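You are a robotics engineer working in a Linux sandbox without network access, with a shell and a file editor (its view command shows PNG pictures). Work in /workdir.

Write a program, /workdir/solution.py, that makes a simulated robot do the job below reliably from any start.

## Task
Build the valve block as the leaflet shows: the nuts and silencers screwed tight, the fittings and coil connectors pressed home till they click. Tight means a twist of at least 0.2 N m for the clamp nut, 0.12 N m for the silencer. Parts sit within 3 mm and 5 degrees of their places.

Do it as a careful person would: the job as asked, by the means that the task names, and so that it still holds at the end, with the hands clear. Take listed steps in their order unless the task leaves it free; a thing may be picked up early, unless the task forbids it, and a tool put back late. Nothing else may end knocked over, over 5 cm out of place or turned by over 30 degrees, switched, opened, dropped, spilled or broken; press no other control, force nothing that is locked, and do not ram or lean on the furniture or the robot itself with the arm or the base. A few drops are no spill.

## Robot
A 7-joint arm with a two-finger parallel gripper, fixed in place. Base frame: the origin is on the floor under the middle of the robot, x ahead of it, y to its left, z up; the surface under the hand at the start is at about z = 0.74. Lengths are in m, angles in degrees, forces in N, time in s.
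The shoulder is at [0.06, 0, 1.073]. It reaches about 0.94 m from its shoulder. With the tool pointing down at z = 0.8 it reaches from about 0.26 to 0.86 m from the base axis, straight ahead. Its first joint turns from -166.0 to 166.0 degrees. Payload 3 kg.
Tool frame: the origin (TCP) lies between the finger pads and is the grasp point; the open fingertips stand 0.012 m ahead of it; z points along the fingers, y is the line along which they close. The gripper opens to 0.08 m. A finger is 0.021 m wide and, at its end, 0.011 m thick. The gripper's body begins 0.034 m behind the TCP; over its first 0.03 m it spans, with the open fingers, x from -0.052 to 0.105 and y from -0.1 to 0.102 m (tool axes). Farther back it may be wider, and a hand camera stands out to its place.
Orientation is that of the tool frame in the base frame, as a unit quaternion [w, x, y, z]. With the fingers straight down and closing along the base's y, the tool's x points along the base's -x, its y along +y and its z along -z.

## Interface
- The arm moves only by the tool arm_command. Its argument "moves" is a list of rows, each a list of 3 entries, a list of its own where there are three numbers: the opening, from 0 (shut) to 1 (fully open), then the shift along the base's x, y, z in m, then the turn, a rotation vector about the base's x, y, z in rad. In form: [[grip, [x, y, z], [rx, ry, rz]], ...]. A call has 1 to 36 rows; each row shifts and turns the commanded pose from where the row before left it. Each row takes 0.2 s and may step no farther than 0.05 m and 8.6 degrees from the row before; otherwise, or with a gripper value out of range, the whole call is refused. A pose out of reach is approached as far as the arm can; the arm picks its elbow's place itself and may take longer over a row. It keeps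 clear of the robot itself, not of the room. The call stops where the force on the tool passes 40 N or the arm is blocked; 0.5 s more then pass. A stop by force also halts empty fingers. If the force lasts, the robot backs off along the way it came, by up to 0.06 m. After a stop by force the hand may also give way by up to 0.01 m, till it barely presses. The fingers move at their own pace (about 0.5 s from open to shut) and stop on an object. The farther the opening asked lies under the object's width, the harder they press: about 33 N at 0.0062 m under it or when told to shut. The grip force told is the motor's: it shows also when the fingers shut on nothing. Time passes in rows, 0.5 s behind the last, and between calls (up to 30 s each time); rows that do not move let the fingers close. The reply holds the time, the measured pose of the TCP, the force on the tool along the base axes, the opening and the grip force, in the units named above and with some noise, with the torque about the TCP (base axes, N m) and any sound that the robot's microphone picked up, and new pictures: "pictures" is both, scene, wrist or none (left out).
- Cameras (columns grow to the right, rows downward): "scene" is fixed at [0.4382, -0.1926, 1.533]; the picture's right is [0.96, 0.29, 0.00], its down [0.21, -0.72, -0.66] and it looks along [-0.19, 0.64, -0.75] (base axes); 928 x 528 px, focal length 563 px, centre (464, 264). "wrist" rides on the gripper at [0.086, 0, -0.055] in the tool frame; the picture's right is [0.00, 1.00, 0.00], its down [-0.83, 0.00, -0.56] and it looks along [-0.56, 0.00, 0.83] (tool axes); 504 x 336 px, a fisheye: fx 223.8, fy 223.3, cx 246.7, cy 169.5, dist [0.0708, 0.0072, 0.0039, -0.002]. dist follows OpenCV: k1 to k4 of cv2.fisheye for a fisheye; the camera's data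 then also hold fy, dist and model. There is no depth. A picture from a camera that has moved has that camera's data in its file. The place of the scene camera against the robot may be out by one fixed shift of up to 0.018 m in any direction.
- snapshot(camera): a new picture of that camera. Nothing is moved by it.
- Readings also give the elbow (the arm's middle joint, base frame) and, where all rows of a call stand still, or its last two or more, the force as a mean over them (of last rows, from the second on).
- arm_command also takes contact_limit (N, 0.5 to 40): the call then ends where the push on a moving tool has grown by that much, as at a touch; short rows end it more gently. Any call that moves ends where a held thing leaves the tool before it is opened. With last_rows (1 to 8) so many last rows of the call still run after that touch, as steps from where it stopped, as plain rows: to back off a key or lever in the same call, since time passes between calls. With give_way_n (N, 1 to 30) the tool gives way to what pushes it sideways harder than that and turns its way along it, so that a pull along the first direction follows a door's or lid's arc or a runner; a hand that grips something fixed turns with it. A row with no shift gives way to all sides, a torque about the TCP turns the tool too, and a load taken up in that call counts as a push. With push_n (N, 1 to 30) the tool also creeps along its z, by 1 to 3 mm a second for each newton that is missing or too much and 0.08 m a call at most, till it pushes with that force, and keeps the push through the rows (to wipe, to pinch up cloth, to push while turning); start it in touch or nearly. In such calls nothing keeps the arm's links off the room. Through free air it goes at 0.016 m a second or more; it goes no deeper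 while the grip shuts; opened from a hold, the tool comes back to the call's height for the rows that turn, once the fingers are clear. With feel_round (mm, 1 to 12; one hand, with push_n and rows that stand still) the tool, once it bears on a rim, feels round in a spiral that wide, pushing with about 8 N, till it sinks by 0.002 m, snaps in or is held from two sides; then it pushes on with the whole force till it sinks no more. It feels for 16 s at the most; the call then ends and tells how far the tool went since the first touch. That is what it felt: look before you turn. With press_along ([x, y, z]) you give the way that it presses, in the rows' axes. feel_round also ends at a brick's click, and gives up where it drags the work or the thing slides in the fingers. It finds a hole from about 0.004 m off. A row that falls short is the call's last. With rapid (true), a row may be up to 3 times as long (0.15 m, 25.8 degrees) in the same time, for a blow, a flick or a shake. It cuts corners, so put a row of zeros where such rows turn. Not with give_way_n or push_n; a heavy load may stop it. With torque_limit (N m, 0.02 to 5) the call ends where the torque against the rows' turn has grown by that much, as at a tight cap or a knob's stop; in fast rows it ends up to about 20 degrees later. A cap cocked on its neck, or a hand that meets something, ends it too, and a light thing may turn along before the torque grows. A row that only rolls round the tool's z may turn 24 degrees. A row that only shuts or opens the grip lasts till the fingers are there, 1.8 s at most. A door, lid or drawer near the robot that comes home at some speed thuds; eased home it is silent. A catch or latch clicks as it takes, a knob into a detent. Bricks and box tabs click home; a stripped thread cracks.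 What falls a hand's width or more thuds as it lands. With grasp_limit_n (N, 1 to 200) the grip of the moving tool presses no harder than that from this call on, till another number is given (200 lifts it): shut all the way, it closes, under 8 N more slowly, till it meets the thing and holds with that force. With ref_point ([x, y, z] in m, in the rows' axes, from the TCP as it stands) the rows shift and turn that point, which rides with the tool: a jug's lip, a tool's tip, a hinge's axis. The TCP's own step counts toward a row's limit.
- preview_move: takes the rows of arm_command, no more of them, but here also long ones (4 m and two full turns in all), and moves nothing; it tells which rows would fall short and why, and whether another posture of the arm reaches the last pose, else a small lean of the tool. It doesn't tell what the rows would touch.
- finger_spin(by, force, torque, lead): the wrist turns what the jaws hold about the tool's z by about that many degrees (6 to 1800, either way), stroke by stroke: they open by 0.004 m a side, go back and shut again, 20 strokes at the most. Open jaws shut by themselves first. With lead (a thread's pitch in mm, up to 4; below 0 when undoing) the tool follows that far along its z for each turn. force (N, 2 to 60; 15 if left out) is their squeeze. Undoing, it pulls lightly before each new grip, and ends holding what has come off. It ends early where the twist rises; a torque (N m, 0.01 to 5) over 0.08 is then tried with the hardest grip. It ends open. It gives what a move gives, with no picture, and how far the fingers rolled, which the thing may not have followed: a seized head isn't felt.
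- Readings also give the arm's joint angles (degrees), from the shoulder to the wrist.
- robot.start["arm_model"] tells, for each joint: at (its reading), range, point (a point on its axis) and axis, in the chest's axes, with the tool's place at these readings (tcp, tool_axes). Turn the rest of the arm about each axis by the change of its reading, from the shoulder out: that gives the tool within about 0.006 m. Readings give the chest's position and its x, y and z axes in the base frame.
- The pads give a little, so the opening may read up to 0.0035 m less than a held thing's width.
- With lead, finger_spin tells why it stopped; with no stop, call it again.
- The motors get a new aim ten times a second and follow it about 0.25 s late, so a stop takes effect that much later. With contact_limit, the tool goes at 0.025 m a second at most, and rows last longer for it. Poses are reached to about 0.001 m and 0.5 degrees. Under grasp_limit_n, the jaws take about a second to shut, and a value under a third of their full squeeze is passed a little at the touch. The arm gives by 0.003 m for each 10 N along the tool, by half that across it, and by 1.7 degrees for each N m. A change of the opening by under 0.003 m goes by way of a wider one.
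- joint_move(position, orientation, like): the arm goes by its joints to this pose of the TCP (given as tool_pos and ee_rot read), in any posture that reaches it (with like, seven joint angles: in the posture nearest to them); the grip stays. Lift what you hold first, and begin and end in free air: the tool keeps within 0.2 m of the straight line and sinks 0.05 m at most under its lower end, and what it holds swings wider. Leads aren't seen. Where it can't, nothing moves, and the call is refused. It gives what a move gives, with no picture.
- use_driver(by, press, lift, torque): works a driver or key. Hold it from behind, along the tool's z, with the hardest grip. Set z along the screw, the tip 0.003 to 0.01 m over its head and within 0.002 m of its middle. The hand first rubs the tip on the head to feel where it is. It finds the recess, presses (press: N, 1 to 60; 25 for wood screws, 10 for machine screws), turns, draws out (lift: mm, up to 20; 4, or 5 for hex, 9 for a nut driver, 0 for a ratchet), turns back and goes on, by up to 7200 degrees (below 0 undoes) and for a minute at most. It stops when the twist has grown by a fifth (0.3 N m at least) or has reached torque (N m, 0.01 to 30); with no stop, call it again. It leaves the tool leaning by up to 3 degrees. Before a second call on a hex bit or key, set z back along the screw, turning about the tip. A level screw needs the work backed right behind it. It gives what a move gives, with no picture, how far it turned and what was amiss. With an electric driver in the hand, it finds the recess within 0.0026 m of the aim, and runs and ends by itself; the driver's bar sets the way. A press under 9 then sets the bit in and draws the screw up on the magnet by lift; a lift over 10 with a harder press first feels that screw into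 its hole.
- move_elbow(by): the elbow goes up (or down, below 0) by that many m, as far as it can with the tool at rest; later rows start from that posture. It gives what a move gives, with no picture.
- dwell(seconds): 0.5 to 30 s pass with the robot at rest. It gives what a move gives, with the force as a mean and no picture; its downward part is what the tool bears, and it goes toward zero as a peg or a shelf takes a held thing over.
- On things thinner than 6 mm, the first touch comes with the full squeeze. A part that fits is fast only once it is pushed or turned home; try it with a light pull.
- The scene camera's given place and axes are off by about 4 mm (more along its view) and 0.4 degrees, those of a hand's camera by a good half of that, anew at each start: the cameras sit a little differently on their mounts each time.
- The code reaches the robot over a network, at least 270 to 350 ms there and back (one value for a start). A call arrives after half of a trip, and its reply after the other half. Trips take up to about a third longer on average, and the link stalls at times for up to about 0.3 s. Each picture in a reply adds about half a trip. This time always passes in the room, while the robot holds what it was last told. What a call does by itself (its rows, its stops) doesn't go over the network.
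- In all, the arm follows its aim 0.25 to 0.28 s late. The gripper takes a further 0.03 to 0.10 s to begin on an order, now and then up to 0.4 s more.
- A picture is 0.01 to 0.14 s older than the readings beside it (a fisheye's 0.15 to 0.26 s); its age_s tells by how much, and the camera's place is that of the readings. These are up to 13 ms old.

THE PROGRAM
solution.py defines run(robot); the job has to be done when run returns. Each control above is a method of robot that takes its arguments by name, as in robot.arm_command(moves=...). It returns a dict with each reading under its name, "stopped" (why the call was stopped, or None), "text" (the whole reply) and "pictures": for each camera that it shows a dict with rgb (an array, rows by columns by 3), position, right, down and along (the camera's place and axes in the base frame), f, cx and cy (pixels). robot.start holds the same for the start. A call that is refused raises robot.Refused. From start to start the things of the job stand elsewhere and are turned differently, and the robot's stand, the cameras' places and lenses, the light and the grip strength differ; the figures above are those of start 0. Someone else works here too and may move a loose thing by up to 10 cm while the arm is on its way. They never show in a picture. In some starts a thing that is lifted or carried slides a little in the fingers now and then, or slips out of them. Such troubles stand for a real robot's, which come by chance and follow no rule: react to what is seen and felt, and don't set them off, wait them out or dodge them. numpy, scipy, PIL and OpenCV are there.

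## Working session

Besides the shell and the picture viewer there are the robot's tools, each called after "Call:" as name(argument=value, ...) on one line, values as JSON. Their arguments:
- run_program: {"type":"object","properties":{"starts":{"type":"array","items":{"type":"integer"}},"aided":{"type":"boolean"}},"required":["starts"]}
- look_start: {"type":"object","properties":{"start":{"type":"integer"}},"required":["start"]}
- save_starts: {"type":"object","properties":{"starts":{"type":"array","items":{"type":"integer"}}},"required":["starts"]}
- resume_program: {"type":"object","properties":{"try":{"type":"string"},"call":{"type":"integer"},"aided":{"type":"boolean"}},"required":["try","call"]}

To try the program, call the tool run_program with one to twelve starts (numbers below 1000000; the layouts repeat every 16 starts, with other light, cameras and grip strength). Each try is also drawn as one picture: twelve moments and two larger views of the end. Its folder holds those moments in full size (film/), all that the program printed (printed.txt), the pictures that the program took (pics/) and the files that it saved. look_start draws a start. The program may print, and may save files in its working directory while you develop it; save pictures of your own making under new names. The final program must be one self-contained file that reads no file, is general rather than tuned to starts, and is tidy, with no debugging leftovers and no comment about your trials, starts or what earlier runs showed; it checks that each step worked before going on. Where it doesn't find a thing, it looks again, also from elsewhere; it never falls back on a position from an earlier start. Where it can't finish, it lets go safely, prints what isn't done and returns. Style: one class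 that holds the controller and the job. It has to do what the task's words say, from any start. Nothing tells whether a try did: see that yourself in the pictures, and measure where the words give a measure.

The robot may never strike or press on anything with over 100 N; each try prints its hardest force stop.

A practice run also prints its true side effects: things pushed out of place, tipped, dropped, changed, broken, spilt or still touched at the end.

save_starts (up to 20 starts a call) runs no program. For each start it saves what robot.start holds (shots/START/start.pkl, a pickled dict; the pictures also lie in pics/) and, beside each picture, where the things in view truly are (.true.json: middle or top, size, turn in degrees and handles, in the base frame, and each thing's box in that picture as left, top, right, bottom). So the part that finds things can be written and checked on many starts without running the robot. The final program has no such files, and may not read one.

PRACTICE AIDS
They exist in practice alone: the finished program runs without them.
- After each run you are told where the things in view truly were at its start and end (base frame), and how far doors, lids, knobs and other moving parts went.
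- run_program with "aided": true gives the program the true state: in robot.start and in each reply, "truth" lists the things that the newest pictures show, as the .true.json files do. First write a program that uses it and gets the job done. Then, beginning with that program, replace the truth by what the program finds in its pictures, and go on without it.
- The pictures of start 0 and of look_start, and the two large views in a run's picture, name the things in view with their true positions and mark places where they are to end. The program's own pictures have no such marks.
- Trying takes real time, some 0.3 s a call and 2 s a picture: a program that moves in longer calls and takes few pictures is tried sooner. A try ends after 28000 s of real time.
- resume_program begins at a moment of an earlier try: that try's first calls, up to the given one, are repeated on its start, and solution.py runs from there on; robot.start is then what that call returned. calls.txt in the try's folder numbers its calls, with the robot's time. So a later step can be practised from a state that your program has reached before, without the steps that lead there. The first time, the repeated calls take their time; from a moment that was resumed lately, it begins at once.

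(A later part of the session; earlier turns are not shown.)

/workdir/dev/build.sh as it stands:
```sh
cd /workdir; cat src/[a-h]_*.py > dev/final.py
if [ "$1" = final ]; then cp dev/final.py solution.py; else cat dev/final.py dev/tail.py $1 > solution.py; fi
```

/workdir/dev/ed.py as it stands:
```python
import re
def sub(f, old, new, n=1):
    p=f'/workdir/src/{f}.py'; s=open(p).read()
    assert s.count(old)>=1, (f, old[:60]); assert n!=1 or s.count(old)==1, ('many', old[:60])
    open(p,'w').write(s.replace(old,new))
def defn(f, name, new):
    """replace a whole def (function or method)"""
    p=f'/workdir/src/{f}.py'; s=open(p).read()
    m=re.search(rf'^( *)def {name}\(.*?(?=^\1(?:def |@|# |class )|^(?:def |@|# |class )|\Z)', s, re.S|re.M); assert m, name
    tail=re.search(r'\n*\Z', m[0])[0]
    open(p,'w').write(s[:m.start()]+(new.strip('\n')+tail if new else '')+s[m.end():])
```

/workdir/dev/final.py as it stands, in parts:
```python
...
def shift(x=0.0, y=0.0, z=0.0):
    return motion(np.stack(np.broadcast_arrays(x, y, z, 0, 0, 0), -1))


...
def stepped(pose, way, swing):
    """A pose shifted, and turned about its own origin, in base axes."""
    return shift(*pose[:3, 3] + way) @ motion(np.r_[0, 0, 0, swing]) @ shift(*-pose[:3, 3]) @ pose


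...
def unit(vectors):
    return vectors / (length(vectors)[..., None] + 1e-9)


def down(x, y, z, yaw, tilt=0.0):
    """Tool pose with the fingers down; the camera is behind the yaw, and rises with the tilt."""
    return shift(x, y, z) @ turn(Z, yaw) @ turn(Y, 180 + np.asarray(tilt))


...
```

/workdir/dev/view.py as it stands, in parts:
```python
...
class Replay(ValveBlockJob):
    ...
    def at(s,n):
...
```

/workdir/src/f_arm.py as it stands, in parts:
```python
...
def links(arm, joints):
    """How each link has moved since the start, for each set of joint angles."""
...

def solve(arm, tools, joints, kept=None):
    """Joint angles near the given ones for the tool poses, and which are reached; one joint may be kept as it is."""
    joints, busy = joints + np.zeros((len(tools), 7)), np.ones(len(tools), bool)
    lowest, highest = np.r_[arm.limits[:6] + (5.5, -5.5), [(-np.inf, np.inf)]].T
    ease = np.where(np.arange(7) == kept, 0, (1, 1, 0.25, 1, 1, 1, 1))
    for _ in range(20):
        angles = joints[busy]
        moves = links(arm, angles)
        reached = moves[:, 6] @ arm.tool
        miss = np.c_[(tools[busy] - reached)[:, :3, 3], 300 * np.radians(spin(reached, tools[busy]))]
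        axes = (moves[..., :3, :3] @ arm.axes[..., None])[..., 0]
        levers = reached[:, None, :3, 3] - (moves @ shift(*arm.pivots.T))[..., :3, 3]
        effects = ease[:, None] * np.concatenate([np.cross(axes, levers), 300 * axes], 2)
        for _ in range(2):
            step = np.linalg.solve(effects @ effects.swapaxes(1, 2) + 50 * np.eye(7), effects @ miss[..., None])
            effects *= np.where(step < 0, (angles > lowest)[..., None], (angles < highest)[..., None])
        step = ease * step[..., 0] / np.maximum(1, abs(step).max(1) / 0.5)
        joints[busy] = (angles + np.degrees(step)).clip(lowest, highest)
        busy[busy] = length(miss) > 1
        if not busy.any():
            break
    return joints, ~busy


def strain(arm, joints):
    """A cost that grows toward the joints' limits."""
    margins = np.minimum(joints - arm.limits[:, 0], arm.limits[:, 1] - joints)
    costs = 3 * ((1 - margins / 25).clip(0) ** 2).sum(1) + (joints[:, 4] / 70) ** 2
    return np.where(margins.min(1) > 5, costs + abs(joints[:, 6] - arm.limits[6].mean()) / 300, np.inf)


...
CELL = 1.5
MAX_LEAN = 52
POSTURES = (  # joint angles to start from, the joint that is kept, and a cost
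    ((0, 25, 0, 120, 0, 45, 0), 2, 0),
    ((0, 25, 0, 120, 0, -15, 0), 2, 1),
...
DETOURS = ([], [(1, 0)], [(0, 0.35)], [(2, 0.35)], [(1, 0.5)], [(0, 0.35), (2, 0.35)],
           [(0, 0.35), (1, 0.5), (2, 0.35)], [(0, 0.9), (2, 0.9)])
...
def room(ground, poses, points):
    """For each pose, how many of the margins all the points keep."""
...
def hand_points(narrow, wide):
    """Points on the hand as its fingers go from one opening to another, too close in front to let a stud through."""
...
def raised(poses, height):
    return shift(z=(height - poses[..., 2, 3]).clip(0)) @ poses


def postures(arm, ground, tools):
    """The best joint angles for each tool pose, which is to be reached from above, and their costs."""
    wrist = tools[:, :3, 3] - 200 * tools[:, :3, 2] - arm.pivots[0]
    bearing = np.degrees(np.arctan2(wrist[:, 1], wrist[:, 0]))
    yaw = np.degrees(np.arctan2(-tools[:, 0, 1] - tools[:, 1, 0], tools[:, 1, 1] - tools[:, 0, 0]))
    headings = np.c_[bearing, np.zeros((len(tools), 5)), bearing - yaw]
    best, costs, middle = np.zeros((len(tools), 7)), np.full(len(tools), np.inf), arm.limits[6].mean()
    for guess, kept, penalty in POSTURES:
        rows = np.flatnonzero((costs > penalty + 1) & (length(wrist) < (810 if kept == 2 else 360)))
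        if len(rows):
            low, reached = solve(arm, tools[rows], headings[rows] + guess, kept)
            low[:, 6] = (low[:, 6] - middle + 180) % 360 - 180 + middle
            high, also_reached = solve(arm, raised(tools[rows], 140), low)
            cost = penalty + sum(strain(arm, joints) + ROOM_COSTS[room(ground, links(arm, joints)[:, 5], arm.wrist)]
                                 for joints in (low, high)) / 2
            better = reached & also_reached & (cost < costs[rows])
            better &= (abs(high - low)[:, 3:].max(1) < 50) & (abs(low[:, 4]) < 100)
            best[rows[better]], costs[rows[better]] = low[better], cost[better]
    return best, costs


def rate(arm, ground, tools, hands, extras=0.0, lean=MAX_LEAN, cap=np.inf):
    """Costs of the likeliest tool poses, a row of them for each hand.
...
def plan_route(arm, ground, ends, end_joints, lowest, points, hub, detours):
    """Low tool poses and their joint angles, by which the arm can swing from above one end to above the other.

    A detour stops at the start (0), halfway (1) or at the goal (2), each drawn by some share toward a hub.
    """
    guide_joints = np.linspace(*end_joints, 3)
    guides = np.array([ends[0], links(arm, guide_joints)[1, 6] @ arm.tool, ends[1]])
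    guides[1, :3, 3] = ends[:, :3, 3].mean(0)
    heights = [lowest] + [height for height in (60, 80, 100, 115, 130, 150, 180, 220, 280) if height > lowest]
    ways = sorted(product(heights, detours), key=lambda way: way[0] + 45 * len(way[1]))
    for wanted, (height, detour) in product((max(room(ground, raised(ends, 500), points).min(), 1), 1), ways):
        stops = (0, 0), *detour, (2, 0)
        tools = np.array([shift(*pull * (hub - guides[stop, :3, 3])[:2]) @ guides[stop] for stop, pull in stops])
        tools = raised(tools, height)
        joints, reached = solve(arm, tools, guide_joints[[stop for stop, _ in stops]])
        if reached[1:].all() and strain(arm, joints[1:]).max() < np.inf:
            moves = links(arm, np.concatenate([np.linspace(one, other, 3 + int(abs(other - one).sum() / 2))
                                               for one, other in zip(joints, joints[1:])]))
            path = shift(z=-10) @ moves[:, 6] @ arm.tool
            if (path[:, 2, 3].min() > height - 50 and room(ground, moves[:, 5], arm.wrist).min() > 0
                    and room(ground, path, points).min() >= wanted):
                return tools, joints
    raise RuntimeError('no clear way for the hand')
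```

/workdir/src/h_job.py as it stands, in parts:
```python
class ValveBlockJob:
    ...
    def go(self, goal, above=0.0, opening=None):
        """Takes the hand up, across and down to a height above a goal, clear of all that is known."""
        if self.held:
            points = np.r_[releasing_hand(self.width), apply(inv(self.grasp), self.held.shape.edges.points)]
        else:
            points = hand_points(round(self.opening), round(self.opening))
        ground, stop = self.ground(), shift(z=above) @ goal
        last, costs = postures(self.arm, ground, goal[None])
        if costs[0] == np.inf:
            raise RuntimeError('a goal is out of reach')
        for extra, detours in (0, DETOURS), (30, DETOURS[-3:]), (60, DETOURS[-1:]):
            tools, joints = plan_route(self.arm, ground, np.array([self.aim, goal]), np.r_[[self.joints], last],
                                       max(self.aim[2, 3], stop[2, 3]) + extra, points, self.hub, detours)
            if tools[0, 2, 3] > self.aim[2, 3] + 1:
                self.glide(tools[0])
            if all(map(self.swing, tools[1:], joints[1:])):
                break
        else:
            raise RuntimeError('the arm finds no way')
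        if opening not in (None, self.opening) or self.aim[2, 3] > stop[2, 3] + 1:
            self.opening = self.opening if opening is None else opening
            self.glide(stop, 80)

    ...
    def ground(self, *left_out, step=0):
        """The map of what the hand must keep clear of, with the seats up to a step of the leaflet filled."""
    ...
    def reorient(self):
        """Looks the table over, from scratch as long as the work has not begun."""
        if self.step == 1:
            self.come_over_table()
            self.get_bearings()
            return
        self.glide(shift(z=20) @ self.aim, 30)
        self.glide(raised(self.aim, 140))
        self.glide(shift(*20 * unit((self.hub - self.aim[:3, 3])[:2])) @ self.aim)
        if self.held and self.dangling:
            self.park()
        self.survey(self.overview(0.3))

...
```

```bash
cd /workdir/dev; export OMP_NUM_THREADS=1; cat > t2.py <<'EOF'
from view import *
j = Replay('035_start345'); j.at(307)
part = [t for t in j.things if t.name == 'red valve'][0]
print(np.round(j.joints), j.aim[:3, 3].round())
plan = j.plan(part); goal = plan.start @ plan.approach; g = j.ground(); pts = hand_points(7, 7)
last, c = postures(j.arm, g, goal[None]); print(last.round(), c, goal[:3, 3].round())
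ends, ej = np.array([j.aim, goal]), np.r_[[j.joints], last]
print('room ends', room(g, raised(ends, 500), pts), room(g, raised(ends, 215), pts))
gj = np.linspace(*ej, 3); guides = np.array([ends[0], links(j.arm, gj)[1, 6] @ j.arm.tool, ends[1]]); guides[1, :3, 3] = ends[:, :3, 3].mean(0)
for h in 215, 280:
  for d in DETOURS:
    stops = (0, 0), *d, (2, 0)
    tools = raised(np.array([shift(*pull * (j.hub - guides[stop, :3, 3])[:2]) @ guides[stop] for stop, pull in stops]), h)
    q, reached = solve(j.arm, tools, gj[[s for s, _ in stops]])
    mv = links(j.arm, np.concatenate([np.linspace(a, b, 20) for a, b in zip(q, q[1:])])); path = shift(z=-10) @ mv[:, 6] @ j.arm.tool
    print(h, d, reached, strain(j.arm, q).round(1), path[:, 2, 3].min().round(), room(g, mv[:, 5], j.arm.wrist).min(), ''.join(map(str, room(g, path, pts))))
print(j.hub, j.table.width, j.table.depth, len(j.table.walls))
EOF
python3 t2.py
```

```text
[ 17. -34.   1. 170.   1.  44.  18.] [352.  91. 215.]
[[100.  31. -30. 132.  37.  25.  90.]] [3.51232448] [270. 460.  41.]
room ends [5 5] [5 5]
215 [] [ True  True] [1.8 inf] 205.0 5 55555555555555555555
215 [(1, 0)] [ True  True  True] [1.8 0.5 inf] 204.0 5 5555555555555555555555555555555555555555
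215 [(0, 0.35)] [ True  True  True] [1.8 1.4 inf] 205.0 5 5555555555555555555555555555555555555555
215 [(2, 0.35)] [ True  True  True] [1.8 inf inf] 205.0 5 5555555555555555555555555555555555555555
215 [(1, 0.5)] [ True  True  True] [1.8 0.5 inf] 204.0 5 5555555555555555555555555555555555555555
215 [(0, 0.35), (2, 0.35)] [ True  True  True  True] [1.8 1.4 inf inf] 205.0 5 555555555555555555555555555555555555555555555555555555555555
215 [(0, 0.35), (1, 0.5), (2, 0.35)] [ True  True  True  True  True] [1.8 1.4 0.5 inf inf] 204.0 5 55555555555555555555555555555555555555555555555555555555555555555555555555555555
215 [(0, 0.9), (2, 0.9)] [ True  True  True  True] [1.8 0.6 2.1 inf] 205.0 5 555555555555555555555555555555555555555555555555555555555555
280 [] [ True  True] [1.6 inf] 270.0 5 55555555555555555555
280 [(1, 0)] [ True  True  True] [1.6 0.4 inf] 270.0 5 5555555555555555555555555555555555555555
280 [(0, 0.35)] [ True  True  True] [1.6 1.  inf] 270.0 5 5555555555555555555555555555555555555555
280 [(2, 0.35)] [ True  True  True] [1.6 inf inf] 270.0 5 5555555555555555555555555555555555555555
280 [(1, 0.5)] [ True  True  True] [1.6 0.4 inf] 270.0 5 5555555555555555555555555555555555555555
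280 [(0, 0.35), (2, 0.35)] [ True  True  True  True] [1.6 1.  inf inf] 270.0 5 555555555555555555555555555555555555555555555555555555555555
280 [(0, 0.35), (1, 0.5), (2, 0.35)] [ True  True  True  True  True] [1.6 1.  0.4 inf inf] 270.0 5 55555555555555555555555555555555555555555555555555555555555555555555555555555555
280 [(0, 0.9), (2, 0.9)] [ True  True  True  True] [1.6 0.4 inf inf] 270.0 5 555555555555555555555555555555555555555555555555555555555555
[324.63436023 265.41904212   0.        ] 695.028751145037 613.1054631271099 2
```

```bash
cd /workdir/dev; export OMP_NUM_THREADS=1; python3 - <<'EOF'
from ed import *
sub('f_arm', '''def solve(arm, tools, joints, kept=None):
    """Joint angles near the given ones for the tool poses, and which are reached; one joint may be kept as it is."""
''', '''def solve(arm, tools, joints, kept=None, free_roll=True):
    """Joint angles near the given ones for the tool poses, and which are reached.

    One joint may be kept as it is, and the last may be free to roll past its limits.
    """
''')
sub('f_arm', "    lowest, highest = np.r_[arm.limits[:6] + (5.5, -5.5), [(-np.inf, np.inf)]].T\n",
 "    lowest, highest = (arm.limits + (5.5, -5.5)).T\n    if free_roll:\n        lowest[6], highest[6] = -np.inf, np.inf\n")
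sub('f_arm', "solve(arm, tools, guide_joints[[stop for stop, _ in stops]])", "solve(arm, tools, guide_joints[[stop for stop, _ in stops]], free_roll=False)")
EOF
sh build.sh; cat > t3.py <<'EOF'
from view import *
import sys
for run, n in (('035_start345', 307), ('032_start319', 30), ('032_start323', 30), ('032_start312', 30), ('032_start316', 30)):
    j = Replay(run); j.at(max(k for k in j.looks if k <= n) if n > 100 else sorted(j.looks)[11]); g = j.ground(); pts = hand_points(7, 7); rng = np.random.default_rng(0)
    if n == 307:
        part = [t for t in j.things if t.name == 'red valve'][0]
        plan = j.plan(part); goal = plan.start @ plan.approach; last, c = postures(j.arm, g, goal[None])
        print(plan_route(j.arm, g, np.array([j.aim, goal]), np.r_[[j.joints], last], 215, pts, j.hub, DETOURS)[1].round())
    def sample(z):
        while True:
            t = j.table.pose @ down(rng.uniform(-.45, .45) * j.table.width, rng.uniform(20, 400), z, rng.uniform(0, 360), 0)
            t = stepped(t, np.zeros(3), (z < 100) * rng.choice([0, 0, 10, 20, 30, 40]) * unit(np.r_[rng.normal(size=2), 0]))
            c = rate(j.arm, g, t[None, None], [pts])[0, 0]
            if c < 20: return t, postures(j.arm, g, t[None])[0][0]
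    bad = {}
    for za, zb in (215, 30), (60, 215), (60, 30):
        bad[za, zb] = 0
        for k in range(60):
            (a, qa), (b, qb) = sample(za), sample(zb)
            try: plan_route(j.arm, g, np.array([a, b]), np.array([qa, qb]), max(za, zb, 60), pts, j.hub, DETOURS)
            except RuntimeError: bad[za, zb] += 1; print('  ', za, zb, qa.round(), qb.round())
    print(run, bad, flush=True)
EOF
time python3 t3.py
```

```text
[[ 17. -34.   1. 170.   1.  44.  18.]
 [109.   3. -43. 134.   3.  43. 114.]]
   215 30 [ 12.   4.   0. 132.  -0.  44.  52.] [  76.   49.  -30.  130.   13.  -25. -167.]
035_start345 {(215, 30): 1, (60, 215): 0, (60, 30): 0}
032_start319 {(215, 30): 0, (60, 215): 0, (60, 30): 0}
   215 30 [40. 32.  0. 90.  0. 58. 57.] [ 68.  75.   0.  38.   1.  86. -32.]
032_start323 {(215, 30): 1, (60, 215): 0, (60, 30): 0}
032_start312 {(215, 30): 0, (60, 215): 0, (60, 30): 0}
032_start316 {(215, 30): 0, (60, 215): 0, (60, 30): 0}
real	1m48.130s
user	1m45.005s
sys	0m1.178s
```

```bash
cd /workdir/dev; export OMP_NUM_THREADS=1; python3 - <<'EOF'
from ed import *
sub('f_arm', "MAX_LEAN = 52\n", "MAX_LEAN = 52\nTRAVEL_HEIGHT = 140  # every goal has to be in reach from this height on down\n")
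sub('f_arm', "raised(tools[rows], 140)", "raised(tools[rows], TRAVEL_HEIGHT)")
sub('h_job', "raised(self.aim, 140)", "raised(self.aim, TRAVEL_HEIGHT)")
sub('h_job', '''        for extra, detours in (0, DETOURS), (30, DETOURS[-3:]), (60, DETOURS[-1:]):
            tools, joints = plan_route(self.arm, ground, np.array([self.aim, goal]), np.r_[[self.joints], last],
                                       max(self.aim[2, 3], stop[2, 3]) + extra, points, self.hub, detours)
''', '''        for extra, detours in (0, DETOURS), (30, DETOURS[-3:]), (60, DETOURS[-1:]):
            lowest = max(min(self.aim[2, 3], TRAVEL_HEIGHT), stop[2, 3]) + extra
            tools, joints = plan_route(self.arm, ground, np.array([self.aim, goal]), np.r_[[self.joints], last],
                                       lowest, points, self.hub, detours)
''')
EOF
sh build.sh; sed -i 's/max(za, zb, 60)/max(min(za, 140), zb, 60)/' t3.py; time python3 t3.py
```

```text
[[ 17. -34.   1. 170.   1.  44.  18.]
 [109.   3. -43. 134.   3.  43. 114.]]
035_start345 {(215, 30): 0, (60, 215): 0, (60, 30): 0}
032_start319 {(215, 30): 0, (60, 215): 0, (60, 30): 0}
032_start323 {(215, 30): 0, (60, 215): 0, (60, 30): 0}
032_start312 {(215, 30): 0, (60, 215): 0, (60, 30): 0}
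032_start316 {(215, 30): 0, (60, 215): 0, (60, 30): 0}
real	2m18.490s
user	2m1.901s
sys	0m1.353s
```

Call:
run_program(starts=[400,401,402,403,404,405,406,407,408,410,411,415])

```text
start 400: the program ran to its end; ended at 1297 s after 632 calls; force stops 0; side effects: none; picture: runs/036_start400/film.png
truly, at the start (base frame, m): solenoid valve middle [0.059, 0.563, 0.763], turned -137.0 degrees; solenoid valve middle [0.289, 0.651, 0.763], turned -25.0 degrees; blanking block middle [0.134, 0.532, 0.753], turned 48.0 degrees; solenoid valve middle [0.296, 0.755, 0.763], turned 102.0 degrees; clamp bar middle [0.375, 0.438, 0.757], turned -45.0 degrees; clamp nut middle [0.355, 0.595, 0.748], turned -15.0 degrees; clamp nut middle [0.551, 0.291, 0.748], turned 16.0 degrees; silencer middle [0.341, 0.41, 0.763], turned 138.0 degrees; silencer middle [0.396, 0.111, 0.763], turned -16.0 degrees; push-in fitting middle [0.37, 0.375, 0.756], turned 2.0 degrees; push-in fitting middle [0.45, 0.483, 0.756], turned 162.0 degrees; push-in fitting middle [0.652, 0.31, 0.756], turned -89.0 degrees; coil connector middle [0.168, 0.602, 0.753], turned 86.0 degrees; coil connector middle [0.403, 0.525, 0.753], turned 136.0 degrees; coil connector middle [0.095, 0.642, 0.753], turned -123.0 degrees; valve manifold middle [0.265, 0.357, 0.78], turned -45.0 degrees
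truly, at the end (base frame, m): solenoid valve middle [0.239, 0.406, 0.794], turned -45.0 degrees; solenoid valve middle [0.264, 0.38, 0.794], turned -45.0 degrees; blanking block middle [0.289, 0.354, 0.784], turned 135.0 degrees; solenoid valve middle [0.314, 0.329, 0.794], turned -46.0 degrees; clamp bar middle [0.272, 0.363, 0.802], turned -45.0 degrees; clamp nut middle [0.34, 0.295, 0.815], turned -3.0 degrees; clamp nut middle [0.205, 0.431, 0.815], turned 29.0 degrees; silencer middle [0.33, 0.249, 0.787], turned 145.0 degrees; silencer middle [0.159, 0.422, 0.787], turned 86.0 degrees; push-in fitting middle [0.279, 0.293, 0.777], turned 104.0 degrees; push-in fitting middle [0.229, 0.345, 0.777], turned -142.0 degrees; push-in fitting middle [0.203, 0.37, 0.777], turned -44.0 degrees; coil connector middle [0.251, 0.418, 0.825], turned 134.0 degrees; coil connector middle [0.276, 0.392, 0.825], turned -135.0 degrees; coil connector middle [0.327, 0.34, 0.825], turned -46.0 degrees; valve manifold middle [0.265, 0.356, 0.78], turned -45.0 degrees
Setback: the blue valve slid down in the fingers.
The valve block is built.
twists [0.23, 0.23, 0.41, 0.38] real 2093
t 1297 calls 632 cpu 218

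start 401: the program ran to its end; ended at 217 s after 183 calls; force stops 0; side effects: none; picture: runs/036_start401/film.png
truly, at the start (base frame, m): solenoid valve middle [0.342, 0.744, 0.763], turned 51.0 degrees; solenoid valve middle [0.204, 0.577, 0.763], turned -53.0 degrees; blanking block middle [0.266, 0.65, 0.753], turned -74.0 degrees; solenoid valve middle [0.151, 0.484, 0.763], turned 119.0 degrees; clamp bar middle [0.447, 0.395, 0.754], turned 148.0 degrees; clamp nut middle [0.583, 0.307, 0.748], turned -152.0 degrees; clamp nut middle [0.321, 0.228, 0.748], turned 152.0 degrees; silencer middle [0.589, 0.135, 0.752], turned 41.0 degrees; silencer middle [0.619, 0.257, 0.763], turned 42.0 degrees; push-in fitting middle [0.468, 0.088, 0.756], turned 62.0 degrees; push-in fitting middle [0.356, 0.521, 0.756], turned -77.0 degrees; push-in fitting middle [0.566, 0.358, 0.756], turned -168.0 degrees; coil connector middle [0.078, 0.535, 0.753], turned 62.0 degrees; coil connector middle [0.141, 0.594, 0.753], turned 49.0 degrees; coil connector middle [0.369, 0.59, 0.753], turned -51.0 degrees
truly, at the end (base frame, m): solenoid valve middle [0.342, 0.744, 0.763], turned 51.0 degrees; solenoid valve middle [0.204, 0.577, 0.763], turned -53.0 degrees; blanking block middle [0.266, 0.65, 0.753], turned -74.0 degrees; solenoid valve middle [0.151, 0.484, 0.763], turned 119.0 degrees; clamp bar middle [0.447, 0.395, 0.754], turned 148.0 degrees; clamp nut middle [0.583, 0.307, 0.748], turned -152.0 degrees; clamp nut middle [0.321, 0.228, 0.748], turned 152.0 degrees; silencer middle [0.589, 0.135, 0.752], turned 41.0 degrees; silencer middle [0.619, 0.257, 0.763], turned 42.0 degrees; push-in fitting middle [0.468, 0.088, 0.756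], turned 62.0 degrees; push-in fitting middle [0.356, 0.521, 0.756], turned -77.0 degrees; push-in fitting middle [0.566, 0.358, 0.756], turned -168.0 degrees; coil connector middle [0.078, 0.535, 0.753], turned 62.0 degrees; coil connector middle [0.141, 0.594, 0.753], turned 49.0 degrees; coil connector middle [0.369, 0.59, 0.753], turned -51.0 degrees; valve manifold middle [0.336, 0.357, 0.78], turned -45.0 degrees
Setback: the arm does not come over the table.
Setback: the arm does not come over the table.
Setback: the arm does not come over the table.
Setback: the arm does not come over the table.
Setback: the arm does not come over the table.
Setback: the arm does not come over the table.
Setback: the arm does not come over the table.
Setback: the arm does not come over the table.
Setback: the arm does not come over the table.
Setback: the arm does not come over the table.
Setback: the arm does not come over the table.
Setback: the arm does not come over the table.
Setback: the arm does not come over the table.
Setback: the arm does not come over the table.
Not done: silencer not fitted, silencer not fitted, fitting not fitted, fitting not fitted, fitting not fitted, blue valve not fitted, green valve not fitted, blanking block not fitted, red valve not fitted, clamp bar not fitted, nut not fitted, nut not fitted, connector not fitted, connector not fitted, connector not fitted.
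twists [] real 205
t 217 calls 183 cpu 12

start 402: the program ran to its end; ended at 1318 s after 657 calls; force stops 0; side effects: none; picture: runs/036_start402/film.png
truly, at the start (base frame, m): solenoid valve middle [0.255, 0.483, 0.763], turned -141.0 degrees; solenoid valve middle [0.255, 0.649, 0.763], turned -40.0 degrees; blanking block middle [0.195, 0.421, 0.753], turned 15.0 degrees; solenoid valve middle [0.355, 0.522, 0.763], turned -69.0 degrees; clamp bar middle [0.426, 0.382, 0.757], turned 145.0 degrees; clamp nut middle [0.611, 0.093, 0.748], turned 28.0 degrees; clamp nut middle [0.35, 0.124, 0.748], turned -99.0 degrees; silencer middle [0.596, 0.327, 0.763], turned 80.0 degrees; silencer middle [0.564, 0.267, 0.763], turned 131.0 degrees; push-in fitting middle [0.64, 0.203, 0.756], turned -110.0 degrees; push-in fitting middle [0.481, 0.456, 0.756], turned -131.0 degrees; push-in fitting middle [0.594, 0.243, 0.756], turned -153.0 degrees; coil connector middle [0.499, 0.404, 0.753], turned 71.0 degrees; coil connector middle [0.224, 0.534, 0.753], turned -142.0 degrees; coil connector middle [0.441, 0.497, 0.753], turned 11.0 degrees; valve manifold middle [0.336, 0.286, 0.78], turned -45.0 degrees
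truly, at the end (base frame, m): solenoid valve middle [0.311, 0.335, 0.794], turned -45.0 degrees; solenoid valve middle [0.336, 0.309, 0.794], turned -45.0 degrees; blanking block middle [0.361, 0.283, 0.784], turned 135.0 degrees; solenoid valve middle [0.386, 0.257, 0.794], turned -46.0 degrees; clamp bar middle [0.345, 0.291, 0.802], turned -46.0 degrees; clamp nut middle [0.277, 0.36, 0.815], turned -12.0 degrees; clamp nut middle [0.411, 0.223, 0.815], turned -103.0 degrees; silencer middle [0.231, 0.351, 0.787], turned -167.0 degrees; silencer middle [0.401, 0.177, 0.787], turned 92.0 degrees; push-in fitting middle [0.275, 0.299, 0.777], turned -67.0 degrees; push-in fitting middle [0.35, 0.222, 0.777], turned -174.0 degrees; push-in fitting middle [0.3, 0.274, 0.777], turned -92.0 degrees; coil connector middle [0.398, 0.269, 0.825], turned 44.0 degrees; coil connector middle [0.323, 0.347, 0.825], turned -136.0 degrees; coil connector middle [0.348, 0.321, 0.825], turned -46.0 degrees; valve manifold middle [0.337, 0.285, 0.78], turned -46.0 degrees
Setback: the clamp bar is not where it was.
The valve block is built.
twists [0.21, 0.2, 0.31, 0.34] real 2207
t 1318 calls 657 cpu 247

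start 403: the program ran to its end; ended at 1639 s after 762 calls; force stops 0; side effects: none; picture: runs/036_start403/film.png
truly, at the start (base frame, m): solenoid valve middle [0.205, 0.568, 0.763], turned 164.0 degrees; solenoid valve middle [0.177, 0.487, 0.763], turned -52.0 degrees; blanking block middle [0.254, 0.665, 0.753], turned 134.0 degrees; solenoid valve middle [0.255, 0.538, 0.763], turned -30.0 degrees; clamp bar middle [0.448, 0.462, 0.757], turned -43.0 degrees; clamp nut middle [0.6, 0.434, 0.748], turned 11.0 degrees; clamp nut middle [0.668, 0.232, 0.748], turned -126.0 degrees; silencer middle [0.596, 0.343, 0.763], turned 143.0 degrees; silencer middle [0.551, 0.365, 0.763], turned 130.0 degrees; push-in fitting middle [0.785, 0.491, 0.756], turned -150.0 degrees; push-in fitting middle [0.66, 0.344, 0.756], turned 158.0 degrees; push-in fitting middle [0.512, 0.145, 0.756], turned 98.0 degrees; coil connector middle [0.389, 0.58, 0.753], turned -78.0 degrees; coil connector middle [0.511, 0.557, 0.753], turned -8.0 degrees; coil connector middle [0.13, 0.59, 0.753], turned -89.0 degrees; valve manifold middle [0.371, 0.392, 0.78], turned -45.0 degrees
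truly, at the end (base frame, m): solenoid valve middle [0.344, 0.441, 0.794], turned -45.0 degrees; solenoid valve middle [0.369, 0.415, 0.794], turned -45.0 degrees; blanking block middle [0.395, 0.389, 0.784], turned 134.0 degrees; solenoid valve middle [0.42, 0.364, 0.794], turned -45.0 degrees; clamp bar middle [0.378, 0.398, 0.802], turned -45.0 degrees; clamp nut middle [0.31, 0.466, 0.815], turned 8.0 degrees; clamp nut middle [0.445, 0.33, 0.815], turned 169.0 degrees; silencer middle [0.264, 0.457, 0.787], turned -91.0 degrees; silencer middle [0.436, 0.284, 0.787], turned 54.0 degrees; push-in fitting middle [0.384, 0.328, 0.777], turned -44.0 degrees; push-in fitting middle [0.308, 0.405, 0.777], turned -156.0 degrees; push-in fitting middle [0.334, 0.38, 0.777], turned 124.0 degrees; coil connector middle [0.356, 0.453, 0.825], turned -45.0 degrees; coil connector middle [0.381, 0.427, 0.825], turned 44.0 degrees; coil connector middle [0.432, 0.376, 0.825], turned 135.0 degrees; valve manifold middle [0.37, 0.391, 0.78], turned -45.0 degrees
Setback: no way to take hold of the fitting.
Setback: the arm was blocked; the commanded pose is now the measured one.
Setback: the arm was blocked (forearm on something outside); the commanded pose is now the measured one.
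The valve block is built.
twists [0.31, 0.24, 0.51, 0.41] real 2502
t 1639 calls 762 cpu 336

start 404: the program ran to its end; ended at 1317 s after 647 calls; force stops 0; side effects: none; picture: runs/036_start404/film.png
truly, at the start (base frame, m): solenoid valve middle [0.357, 0.735, 0.763], turned -65.0 degrees; solenoid valve middle [0.202, 0.55, 0.763], turned 106.0 degrees; blanking block middle [0.227, 0.63, 0.753], turned 0.0 degrees; solenoid valve middle [0.311, 0.668, 0.763], turned 23.0 degrees; clamp bar middle [0.4, 0.469, 0.756], turned 123.0 degrees; clamp nut middle [0.544, 0.327, 0.748], turned -36.0 degrees; clamp nut middle [0.617, 0.329, 0.748], turned -145.0 degrees; silencer middle [0.589, 0.289, 0.763], turned 139.0 degrees; silencer middle [0.683, 0.327, 0.763], turned 68.0 degrees; push-in fitting middle [0.55, 0.447, 0.756], turned -148.0 degrees; push-in fitting middle [0.636, 0.23, 0.756], turned 157.0 degrees; push-in fitting middle [0.481, 0.334, 0.756], turned 131.0 degrees; coil connector middle [0.419, 0.552, 0.753], turned -56.0 degrees; coil connector middle [0.155, 0.479, 0.753], turned 39.0 degrees; coil connector middle [0.484, 0.514, 0.753], turned -178.0 degrees; valve manifold middle [0.336, 0.357, 0.78], turned -45.0 degrees
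truly, at the end (base frame, m): solenoid valve middle [0.31, 0.405, 0.794], turned -45.0 degrees; solenoid valve middle [0.335, 0.379, 0.794], turned -46.0 degrees; blanking block middle [0.361, 0.353, 0.784], turned -46.0 degrees; solenoid valve middle [0.386, 0.327, 0.794], turned -45.0 degrees; clamp bar middle [0.343, 0.361, 0.802], turned -45.0 degrees; clamp nut middle [0.276, 0.43, 0.815], turned -39.0 degrees; clamp nut middle [0.411, 0.293, 0.815], turned -160.0 degrees; silencer middle [0.23, 0.421, 0.787], turned -102.0 degrees; silencer middle [0.401, 0.247, 0.787], turned 66.0 degrees; push-in fitting middle [0.299, 0.344, 0.777], turned -133.0 degrees; push-in fitting middle [0.274, 0.369, 0.777], turned -135.0 degrees; push-in fitting middle [0.35, 0.292, 0.777], turned -138.0 degrees; coil connector middle [0.322, 0.417, 0.825], turned -46.0 degrees; coil connector middle [0.398, 0.339, 0.825], turned -45.0 degrees; coil connector middle [0.347, 0.391, 0.825], turned -136.0 degrees; valve manifold middle [0.336, 0.355, 0.78], turned -45.0 degrees
Setback: the clamp bar slipped out of the fingers.
The valve block is built.
twists [0.22, 0.18, 0.42, 0.42] real 2150
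t 1316 calls 647 cpu 244

start 405: the program ran to its end; ended at 1344 s after 661 calls; force stops 0; side effects: none; picture: runs/036_start405/film.png
truly, at the start (base frame, m): solenoid valve middle [0.195, 0.589, 0.763], turned -37.0 degrees; solenoid valve middle [0.136, 0.654, 0.763], turned 5.0 degrees; blanking block middle [0.464, 0.581, 0.753], turned 95.0 degrees; solenoid valve middle [0.143, 0.536, 0.763], turned -101.0 degrees; clamp bar middle [0.402, 0.517, 0.757], turned -51.0 degrees; clamp nut middle [0.499, 0.513, 0.748], turned -170.0 degrees; clamp nut middle [0.656, 0.311, 0.748], turned 24.0 degrees; silencer middle [0.552, 0.184, 0.752], turned 82.0 degrees; silencer middle [0.64, 0.421, 0.763], turned 72.0 degrees; push-in fitting middle [0.582, 0.39, 0.756], turned 113.0 degrees; push-in fitting middle [0.54, 0.372, 0.756], turned -61.0 degrees; push-in fitting middle [0.337, 0.293, 0.756], turned -57.0 degrees; coil connector middle [0.384, 0.731, 0.753], turned 102.0 degrees; coil connector middle [0.365, 0.666, 0.753], turned 124.0 degrees; coil connector middle [0.283, 0.622, 0.753], turned -118.0 degrees; valve manifold middle [0.336, 0.428, 0.78], turned -45.0 degrees
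truly, at the end (base frame, m): solenoid valve middle [0.31, 0.477, 0.794], turned -45.0 degrees; solenoid valve middle [0.335, 0.451, 0.794], turned -45.0 degrees; blanking block middle [0.361, 0.426, 0.784], turned 135.0 degrees; solenoid valve middle [0.386, 0.4, 0.794], turned -45.0 degrees; clamp bar middle [0.344, 0.434, 0.802], turned -45.0 degrees; clamp nut middle [0.276, 0.502, 0.815], turned 180.0 degrees; clamp nut middle [0.411, 0.366, 0.815], turned 19.0 degrees; silencer middle [0.402, 0.32, 0.787], turned -151.0 degrees; silencer middle [0.23, 0.493, 0.787], turned -166.0 degrees; push-in fitting middle [0.274, 0.441, 0.777], turned 132.0 degrees; push-in fitting middle [0.3, 0.416, 0.777], turned -18.0 degrees; push-in fitting middle [0.35, 0.365, 0.777], turned 53.0 degrees; coil connector middle [0.398, 0.412, 0.825], turned 45.0 degrees; coil connector middle [0.347, 0.463, 0.825], turned -135.0 degrees; coil connector middle [0.322, 0.489, 0.825], turned -45.0 degrees; valve manifold middle [0.336, 0.427, 0.78], turned -45.0 degrees
Setback: the connector is not where it was.
The valve block is built.
twists [0.26, 0.21, 0.46, 0.43] real 2156
t 1344 calls 661 cpu 238

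start 406: the program ran to its end; ended at 1137 s after 588 calls; force stops 0; side effects: none; picture: runs/036_start406/film.png
truly, at the start (base frame, m): solenoid valve middle [0.702, 0.445, 0.763], turned 7.0 degrees; solenoid valve middle [0.577, 0.382, 0.763], turned -167.0 degrees; blanking block middle [0.79, 0.261, 0.753], turned -98.0 degrees; solenoid valve middle [0.725, 0.31, 0.763], turned -18.0 degrees; clamp bar middle [0.694, 0.154, 0.745], turned -89.0 degrees; clamp nut middle [0.813, 0.047, 0.748], turned 73.0 degrees; clamp nut middle [0.792, -0.097, 0.748], turned 99.0 degrees; silencer middle [0.722, -0.065, 0.763], turned -2.0 degrees; silencer middle [0.597, -0.163, 0.763], turned -82.0 degrees; push-in fitting middle [0.502, -0.153, 0.756], turned 116.0 degrees; push-in fitting middle [0.509, -0.011, 0.756], turned -90.0 degrees; push-in fitting middle [0.508, 0.088, 0.756], turned 78.0 degrees; coil connector middle [0.787, 0.193, 0.753], turned 44.0 degrees; coil connector middle [0.771, 0.372, 0.753], turned 114.0 degrees; coil connector middle [0.816, 0.411, 0.753], turned 42.0 degrees
truly, at the end (base frame, m): solenoid valve middle [0.606, 0.219, 0.794], turned -90.0 degrees; solenoid valve middle [0.605, 0.184, 0.794], turned -90.0 degrees; blanking block middle [0.606, 0.147, 0.784], turned -90.0 degrees; solenoid valve middle [0.605, 0.111, 0.794], turned -90.0 degrees; clamp bar middle [0.6, 0.166, 0.802], turned -90.0 degrees; clamp nut middle [0.6, 0.07, 0.815], turned 72.0 degrees; clamp nut middle [0.599, 0.262, 0.815], turned 101.0 degrees; silencer middle [0.56, 0.287, 0.787], turned 110.0 degrees; silencer middle [0.561, 0.043, 0.787], turned 45.0 degrees; push-in fitting middle [0.556, 0.183, 0.777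], turned 148.0 degrees; push-in fitting middle [0.556, 0.111, 0.777], turned -23.0 degrees; push-in fitting middle [0.555, 0.219, 0.777], turned 168.0 degrees; coil connector middle [0.623, 0.22, 0.825], turned 89.0 degrees; coil connector middle [0.622, 0.184, 0.825], turned -179.0 degrees; coil connector middle [0.622, 0.112, 0.825], turned 179.0 degrees; valve manifold middle [0.59, 0.166, 0.78], turned -90.0 degrees
The valve block is built.
twists [0.27, 0.23, 0.62, 0.54] real 1779
t 1136 calls 588 cpu 183

start 407: the program ran to its end; ended at 1648 s after 485 calls; force stops 0; side effects: none; picture: runs/036_start407/film.png
truly, at the start (base frame, m): solenoid valve middle [0.155, 0.612, 0.763], turned 72.0 degrees; solenoid valve middle [0.275, 0.674, 0.763], turned -11.0 degrees; blanking block middle [0.188, 0.705, 0.753], turned -26.0 degrees; solenoid valve middle [0.065, 0.609, 0.763], turned 15.0 degrees; clamp bar middle [0.408, 0.456, 0.757], turned 138.0 degrees; clamp nut middle [0.51, 0.476, 0.748], turned -88.0 degrees; clamp nut middle [0.352, 0.654, 0.748], turned -59.0 degrees; silencer middle [0.449, 0.582, 0.763], turned -46.0 degrees; silencer middle [0.315, 0.249, 0.763], turned -158.0 degrees; push-in fitting middle [0.476, 0.515, 0.756], turned 77.0 degrees; push-in fitting middle [0.45, 0.16, 0.762], turned 25.0 degrees; push-in fitting middle [0.517, 0.347, 0.756], turned 45.0 degrees; coil connector middle [0.233, 0.587, 0.753], turned 99.0 degrees; coil connector middle [0.008, 0.58, 0.753], turned 160.0 degrees; coil connector middle [0.202, 0.807, 0.753], turned 146.0 degrees; valve manifold middle [0.265, 0.428, 0.78], turned -45.0 degrees
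truly, at the end (base frame, m): solenoid valve middle [0.155, 0.612, 0.763], turned 72.0 degrees; solenoid valve middle [0.275, 0.674, 0.763], turned -11.0 degrees; blanking block middle [0.188, 0.705, 0.753], turned -26.0 degrees; solenoid valve middle [0.065, 0.609, 0.763], turned 15.0 degrees; clamp bar middle [0.408, 0.456, 0.757], turned 138.0 degrees; clamp nut middle [0.51, 0.476, 0.748], turned -88.0 degrees; clamp nut middle [0.352, 0.654, 0.748], turned -59.0 degrees; silencer middle [0.203, 0.071, 0.058], turned -63.0 degrees; silencer middle [0.159, 0.493, 0.787], turned -76.0 degrees; push-in fitting middle [0.485, 0.49, 0.747], turned 17.0 degrees; push-in fitting middle [0.45, 0.16, 0.762], turned 25.0 degrees; push-in fitting middle [0.517, 0.347, 0.756], turned 45.0 degrees; coil connector middle [0.233, 0.587, 0.753], turned 99.0 degrees; coil connector middle [0.008, 0.58, 0.753], turned 160.0 degrees; coil connector middle [0.202, 0.807, 0.753], turned 146.0 degrees; parts holder middle [0.464, 0.244, 0.748], turned -46.0 degrees
Setback: the silencer slipped out of the fingers.
Setback: the silencer slipped out of the fingers.
Setback: a part is missing.
Setback: a part is missing.
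Setback: a part is missing.
Setback: a part is missing.
Setback: a part is missing.
Setback: a part is missing.
Setback: a part is missing.
Setback: a part is missing.
Setback: a part is missing.
Not done: silencer not fitted, fitting not fitted, fitting not fitted, fitting not fitted, blue valve not fitted, green valve not fitted, blanking block not fitted, red valve not fitted, clamp bar not fitted, nut not fitted, nut not fitted, connector not fitted, connector not fitted, connector not fitted.
twists [0.24] real 2712
t 1648 calls 485 cpu 901

start 408: the program ran to its end; ended at 1128 s after 584 calls; force stops 0; side effects: none; picture: runs/036_start408/film.png
truly, at the start (base frame, m): solenoid valve middle [0.172, 0.558, 0.763], turned 140.0 degrees; solenoid valve middle [0.133, 0.625, 0.763], turned -50.0 degrees; blanking block middle [0.321, 0.819, 0.753], turned 48.0 degrees; solenoid valve middle [0.361, 0.618, 0.763], turned -55.0 degrees; clamp bar middle [0.452, 0.459, 0.755], turned 114.0 degrees; clamp nut middle [0.46, 0.566, 0.748], turned 111.0 degrees; clamp nut middle [0.62, 0.29, 0.748], turned 153.0 degrees; silencer middle [0.441, 0.132, 0.763], turned 3.0 degrees; silencer middle [0.582, 0.385, 0.763], turned -38.0 degrees; push-in fitting middle [0.449, 0.298, 0.756], turned 149.0 degrees; push-in fitting middle [0.375, 0.204, 0.756], turned 77.0 degrees; push-in fitting middle [0.277, 0.536, 0.756], turned 16.0 degrees; coil connector middle [0.263, 0.665, 0.753], turned -133.0 degrees; coil connector middle [0.064, 0.578, 0.753], turned 101.0 degrees; coil connector middle [0.305, 0.578, 0.753], turned -164.0 degrees; valve manifold middle [0.301, 0.392, 0.78], turned -45.0 degrees
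truly, at the end (base frame, m): solenoid valve middle [0.274, 0.443, 0.794], turned -45.0 degrees; solenoid valve middle [0.299, 0.417, 0.794], turned -45.0 degrees; blanking block middle [0.325, 0.391, 0.784], turned -46.0 degrees; solenoid valve middle [0.35, 0.365, 0.794], turned -45.0 degrees; clamp bar middle [0.308, 0.4, 0.802], turned -46.0 degrees; clamp nut middle [0.24, 0.468, 0.815], turned 149.0 degrees; clamp nut middle [0.375, 0.331, 0.815], turned 144.0 degrees; silencer middle [0.366, 0.285, 0.787], turned 36.0 degrees; silencer middle [0.194, 0.459, 0.787], turned 68.0 degrees; push-in fitting middle [0.314, 0.33, 0.777], turned 141.0 degrees; push-in fitting middle [0.238, 0.407, 0.777], turned 121.0 degrees; push-in fitting middle [0.264, 0.381, 0.777], turned -101.0 degrees; coil connector middle [0.311, 0.429, 0.825], turned -135.0 degrees; coil connector middle [0.362, 0.377, 0.825], turned 45.0 degrees; coil connector middle [0.286, 0.454, 0.825], turned -136.0 degrees; valve manifold middle [0.301, 0.392, 0.78], turned -45.0 degrees
The valve block is built.
twists [0.21, 0.21, 0.34, 0.4] real 1857
t 1128 calls 584 cpu 177

start 410: the program ran to its end; ended at 1219 s after 618 calls; force stops 0; side effects: none; picture: runs/036_start410/film.png
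truly, at the start (base frame, m): solenoid valve middle [0.386, 0.752, 0.763], turned 30.0 degrees; solenoid valve middle [0.31, 0.668, 0.763], turned -36.0 degrees; blanking block middle [0.461, 0.626, 0.753], turned 94.0 degrees; clamp bar middle [0.512, 0.479, 0.757], turned -47.0 degrees; clamp nut middle [0.391, 0.608, 0.748], turned 146.0 degrees; clamp nut middle [0.685, 0.362, 0.748], turned 0.0 degrees; silencer middle [0.606, 0.466, 0.763], turned 77.0 degrees; silencer middle [0.724, 0.4, 0.763], turned 101.0 degrees; push-in fitting middle [0.687, 0.453, 0.756], turned 160.0 degrees; push-in fitting middle [0.53, 0.202, 0.756], turned 77.0 degrees; push-in fitting middle [0.558, 0.175, 0.756], turned -8.0 degrees; coil connector middle [0.523, 0.597, 0.753], turned -45.0 degrees; coil connector middle [0.402, 0.673, 0.753], turned 166.0 degrees; parts holder middle [0.598, 0.272, 0.748], turned -45.0 degrees; valve manifold middle [0.407, 0.428, 0.78], turned -45.0 degrees; wooden rest middle [0.512, 0.479, 0.746], turned -47.0 degrees
truly, at the end (base frame, m): solenoid valve middle [0.379, 0.477, 0.794], turned -45.0 degrees; solenoid valve middle [0.405, 0.452, 0.794], turned -45.0 degrees; blanking block middle [0.43, 0.426, 0.784], turned 135.0 degrees; solenoid valve middle [0.456, 0.401, 0.794], turned -44.0 degrees; clamp bar middle [0.414, 0.434, 0.802], turned -45.0 degrees; clamp nut middle [0.345, 0.502, 0.815], turned 122.0 degrees; clamp nut middle [0.481, 0.367, 0.815], turned -9.0 degrees; silencer middle [0.299, 0.493, 0.787], turned 171.0 degrees; silencer middle [0.472, 0.321, 0.787], turned 104.0 degrees; push-in fitting middle [0.344, 0.442, 0.777], turned -171.0 degrees; push-in fitting middle [0.42, 0.365, 0.777], turned 168.0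 degrees; push-in fitting middle [0.369, 0.416, 0.777], turned 26.0 degrees; coil connector middle [0.417, 0.464, 0.825], turned 45.0 degrees; coil connector middle [0.391, 0.489, 0.825], turned -134.0 degrees; coil connector middle [0.468, 0.413, 0.825], turned 135.0 degrees; valve manifold middle [0.406, 0.427, 0.78], turned -45.0 degrees
The valve block is built.
twists [0.22, 0.21, 0.33, 0.36] real 2006
t 1219 calls 618 cpu 225

start 411: the program ran to its end; ended at 1440 s after 702 calls; force stops 0; side effects: none; picture: runs/036_start411/film.png
truly, at the start (base frame, m): solenoid valve middle [0.266, 0.667, 0.763], turned 122.0 degrees; solenoid valve middle [0.189, 0.687, 0.763], turned 97.0 degrees; blanking block middle [0.222, 0.588, 0.753], turned -176.0 degrees; solenoid valve middle [0.134, 0.657, 0.763], turned 47.0 degrees; clamp bar middle [0.467, 0.586, 0.751], turned -85.0 degrees; clamp nut middle [0.318, 0.384, 0.748], turned -57.0 degrees; clamp nut middle [0.647, 0.401, 0.748], turned 45.0 degrees; silencer middle [0.619, 0.552, 0.763], turned 165.0 degrees; silencer middle [0.473, 0.236, 0.752], turned 130.0 degrees; push-in fitting middle [0.409, 0.308, 0.756], turned -29.0 degrees; push-in fitting middle [0.499, 0.459, 0.756], turned 11.0 degrees; push-in fitting middle [0.661, 0.278, 0.756], turned 176.0 degrees; coil connector middle [0.323, 0.715, 0.753], turned 152.0 degrees; coil connector middle [0.264, 0.438, 0.753], turned -90.0 degrees; coil connector middle [0.366, 0.809, 0.753], turned -121.0 degrees; valve manifold middle [0.371, 0.463, 0.78], turned -45.0 degrees
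truly, at the end (base frame, m): solenoid valve middle [0.346, 0.512, 0.794], turned -45.0 degrees; solenoid valve middle [0.371, 0.487, 0.794], turned -45.0 degrees; blanking block middle [0.396, 0.461, 0.784], turned 135.0 degrees; solenoid valve middle [0.422, 0.435, 0.794], turned -45.0 degrees; clamp bar middle [0.379, 0.47, 0.802], turned -45.0 degrees; clamp nut middle [0.312, 0.537, 0.815], turned -27.0 degrees; clamp nut middle [0.447, 0.401, 0.815], turned 36.0 degrees; silencer middle [0.266, 0.528, 0.787], turned -81.0 degrees; silencer middle [0.438, 0.355, 0.787], turned 108.0 degrees; push-in fitting middle [0.31, 0.477, 0.777], turned -149.0 degrees; push-in fitting middle [0.386, 0.4, 0.777], turned -42.0 degrees; push-in fitting middle [0.335, 0.451, 0.777], turned 143.0 degrees; coil connector middle [0.358, 0.524, 0.825], turned 135.0 degrees; coil connector middle [0.383, 0.499, 0.825], turned -45.0 degrees; coil connector middle [0.434, 0.447, 0.825], turned 45.0 degrees; valve manifold middle [0.372, 0.462, 0.78], turned -45.0 degrees
Setback: no clear way for the hand.
Setback: no way to take hold of the clamp bar.
The valve block is built.
twists [0.27, 0.24, 0.35, 0.38] real 2146
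t 1440 calls 702 cpu 265

start 415: the program ran to its end; ended at 1363 s after 676 calls; force stops 0; side effects: none; picture: runs/036_start415/film.png
truly, at the start (base frame, m): solenoid valve middle [0.314, 0.538, 0.763], turned -17.0 degrees; solenoid valve middle [0.132, 0.525, 0.763], turned 113.0 degrees; blanking block middle [0.417, 0.596, 0.753], turned -96.0 degrees; solenoid valve middle [0.58, 0.48, 0.763], turned -116.0 degrees; clamp bar middle [0.526, 0.429, 0.757], turned -48.0 degrees; clamp nut middle [0.695, 0.402, 0.748], turned 67.0 degrees; clamp nut middle [0.477, 0.164, 0.748], turned -85.0 degrees; silencer middle [0.723, 0.294, 0.763], turned 58.0 degrees; silencer middle [0.669, 0.326, 0.763], turned -102.0 degrees; push-in fitting middle [0.612, 0.311, 0.756], turned 104.0 degrees; push-in fitting middle [0.679, 0.181, 0.756], turned 160.0 degrees; push-in fitting middle [0.429, 0.454, 0.756], turned 158.0 degrees; coil connector middle [0.231, 0.506, 0.753], turned -109.0 degrees; coil connector middle [0.344, 0.653, 0.753], turned 69.0 degrees; coil connector middle [0.53, 0.554, 0.753], turned -70.0 degrees; valve manifold middle [0.407, 0.357, 0.78], turned -45.0 degrees
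truly, at the end (base frame, m): solenoid valve middle [0.381, 0.404, 0.794], turned -45.0 degrees; solenoid valve middle [0.406, 0.379, 0.794], turned -46.0 degrees; blanking block middle [0.431, 0.353, 0.784], turned -46.0 degrees; solenoid valve middle [0.456, 0.327, 0.794], turned -45.0 degrees; clamp bar middle [0.414, 0.361, 0.802], turned 135.0 degrees; clamp nut middle [0.346, 0.43, 0.815], turned 98.0 degrees; clamp nut middle [0.481, 0.294, 0.815], turned -95.0 degrees; silencer middle [0.3, 0.421, 0.787], turned 142.0 degrees; silencer middle [0.472, 0.248, 0.787], turned -91.0 degrees; push-in fitting middle [0.37, 0.344, 0.777], turned 124.0 degrees; push-in fitting middle [0.421, 0.293, 0.777], turned 180.0 degrees; push-in fitting middle [0.345, 0.369, 0.777], turned -151.0 degrees; coil connector middle [0.468, 0.339, 0.825], turned 135.0 degrees; coil connector middle [0.393, 0.416, 0.825], turned 135.0 degrees; coil connector middle [0.418, 0.391, 0.825], turned 44.0 degrees; valve manifold middle [0.407, 0.355, 0.78], turned -45.0 degrees
Setback: the hand met something.
The valve block is built.
twists [0.25, 0.24, 0.33, 0.34] real 2183
t 1363 calls 676 cpu 238
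```

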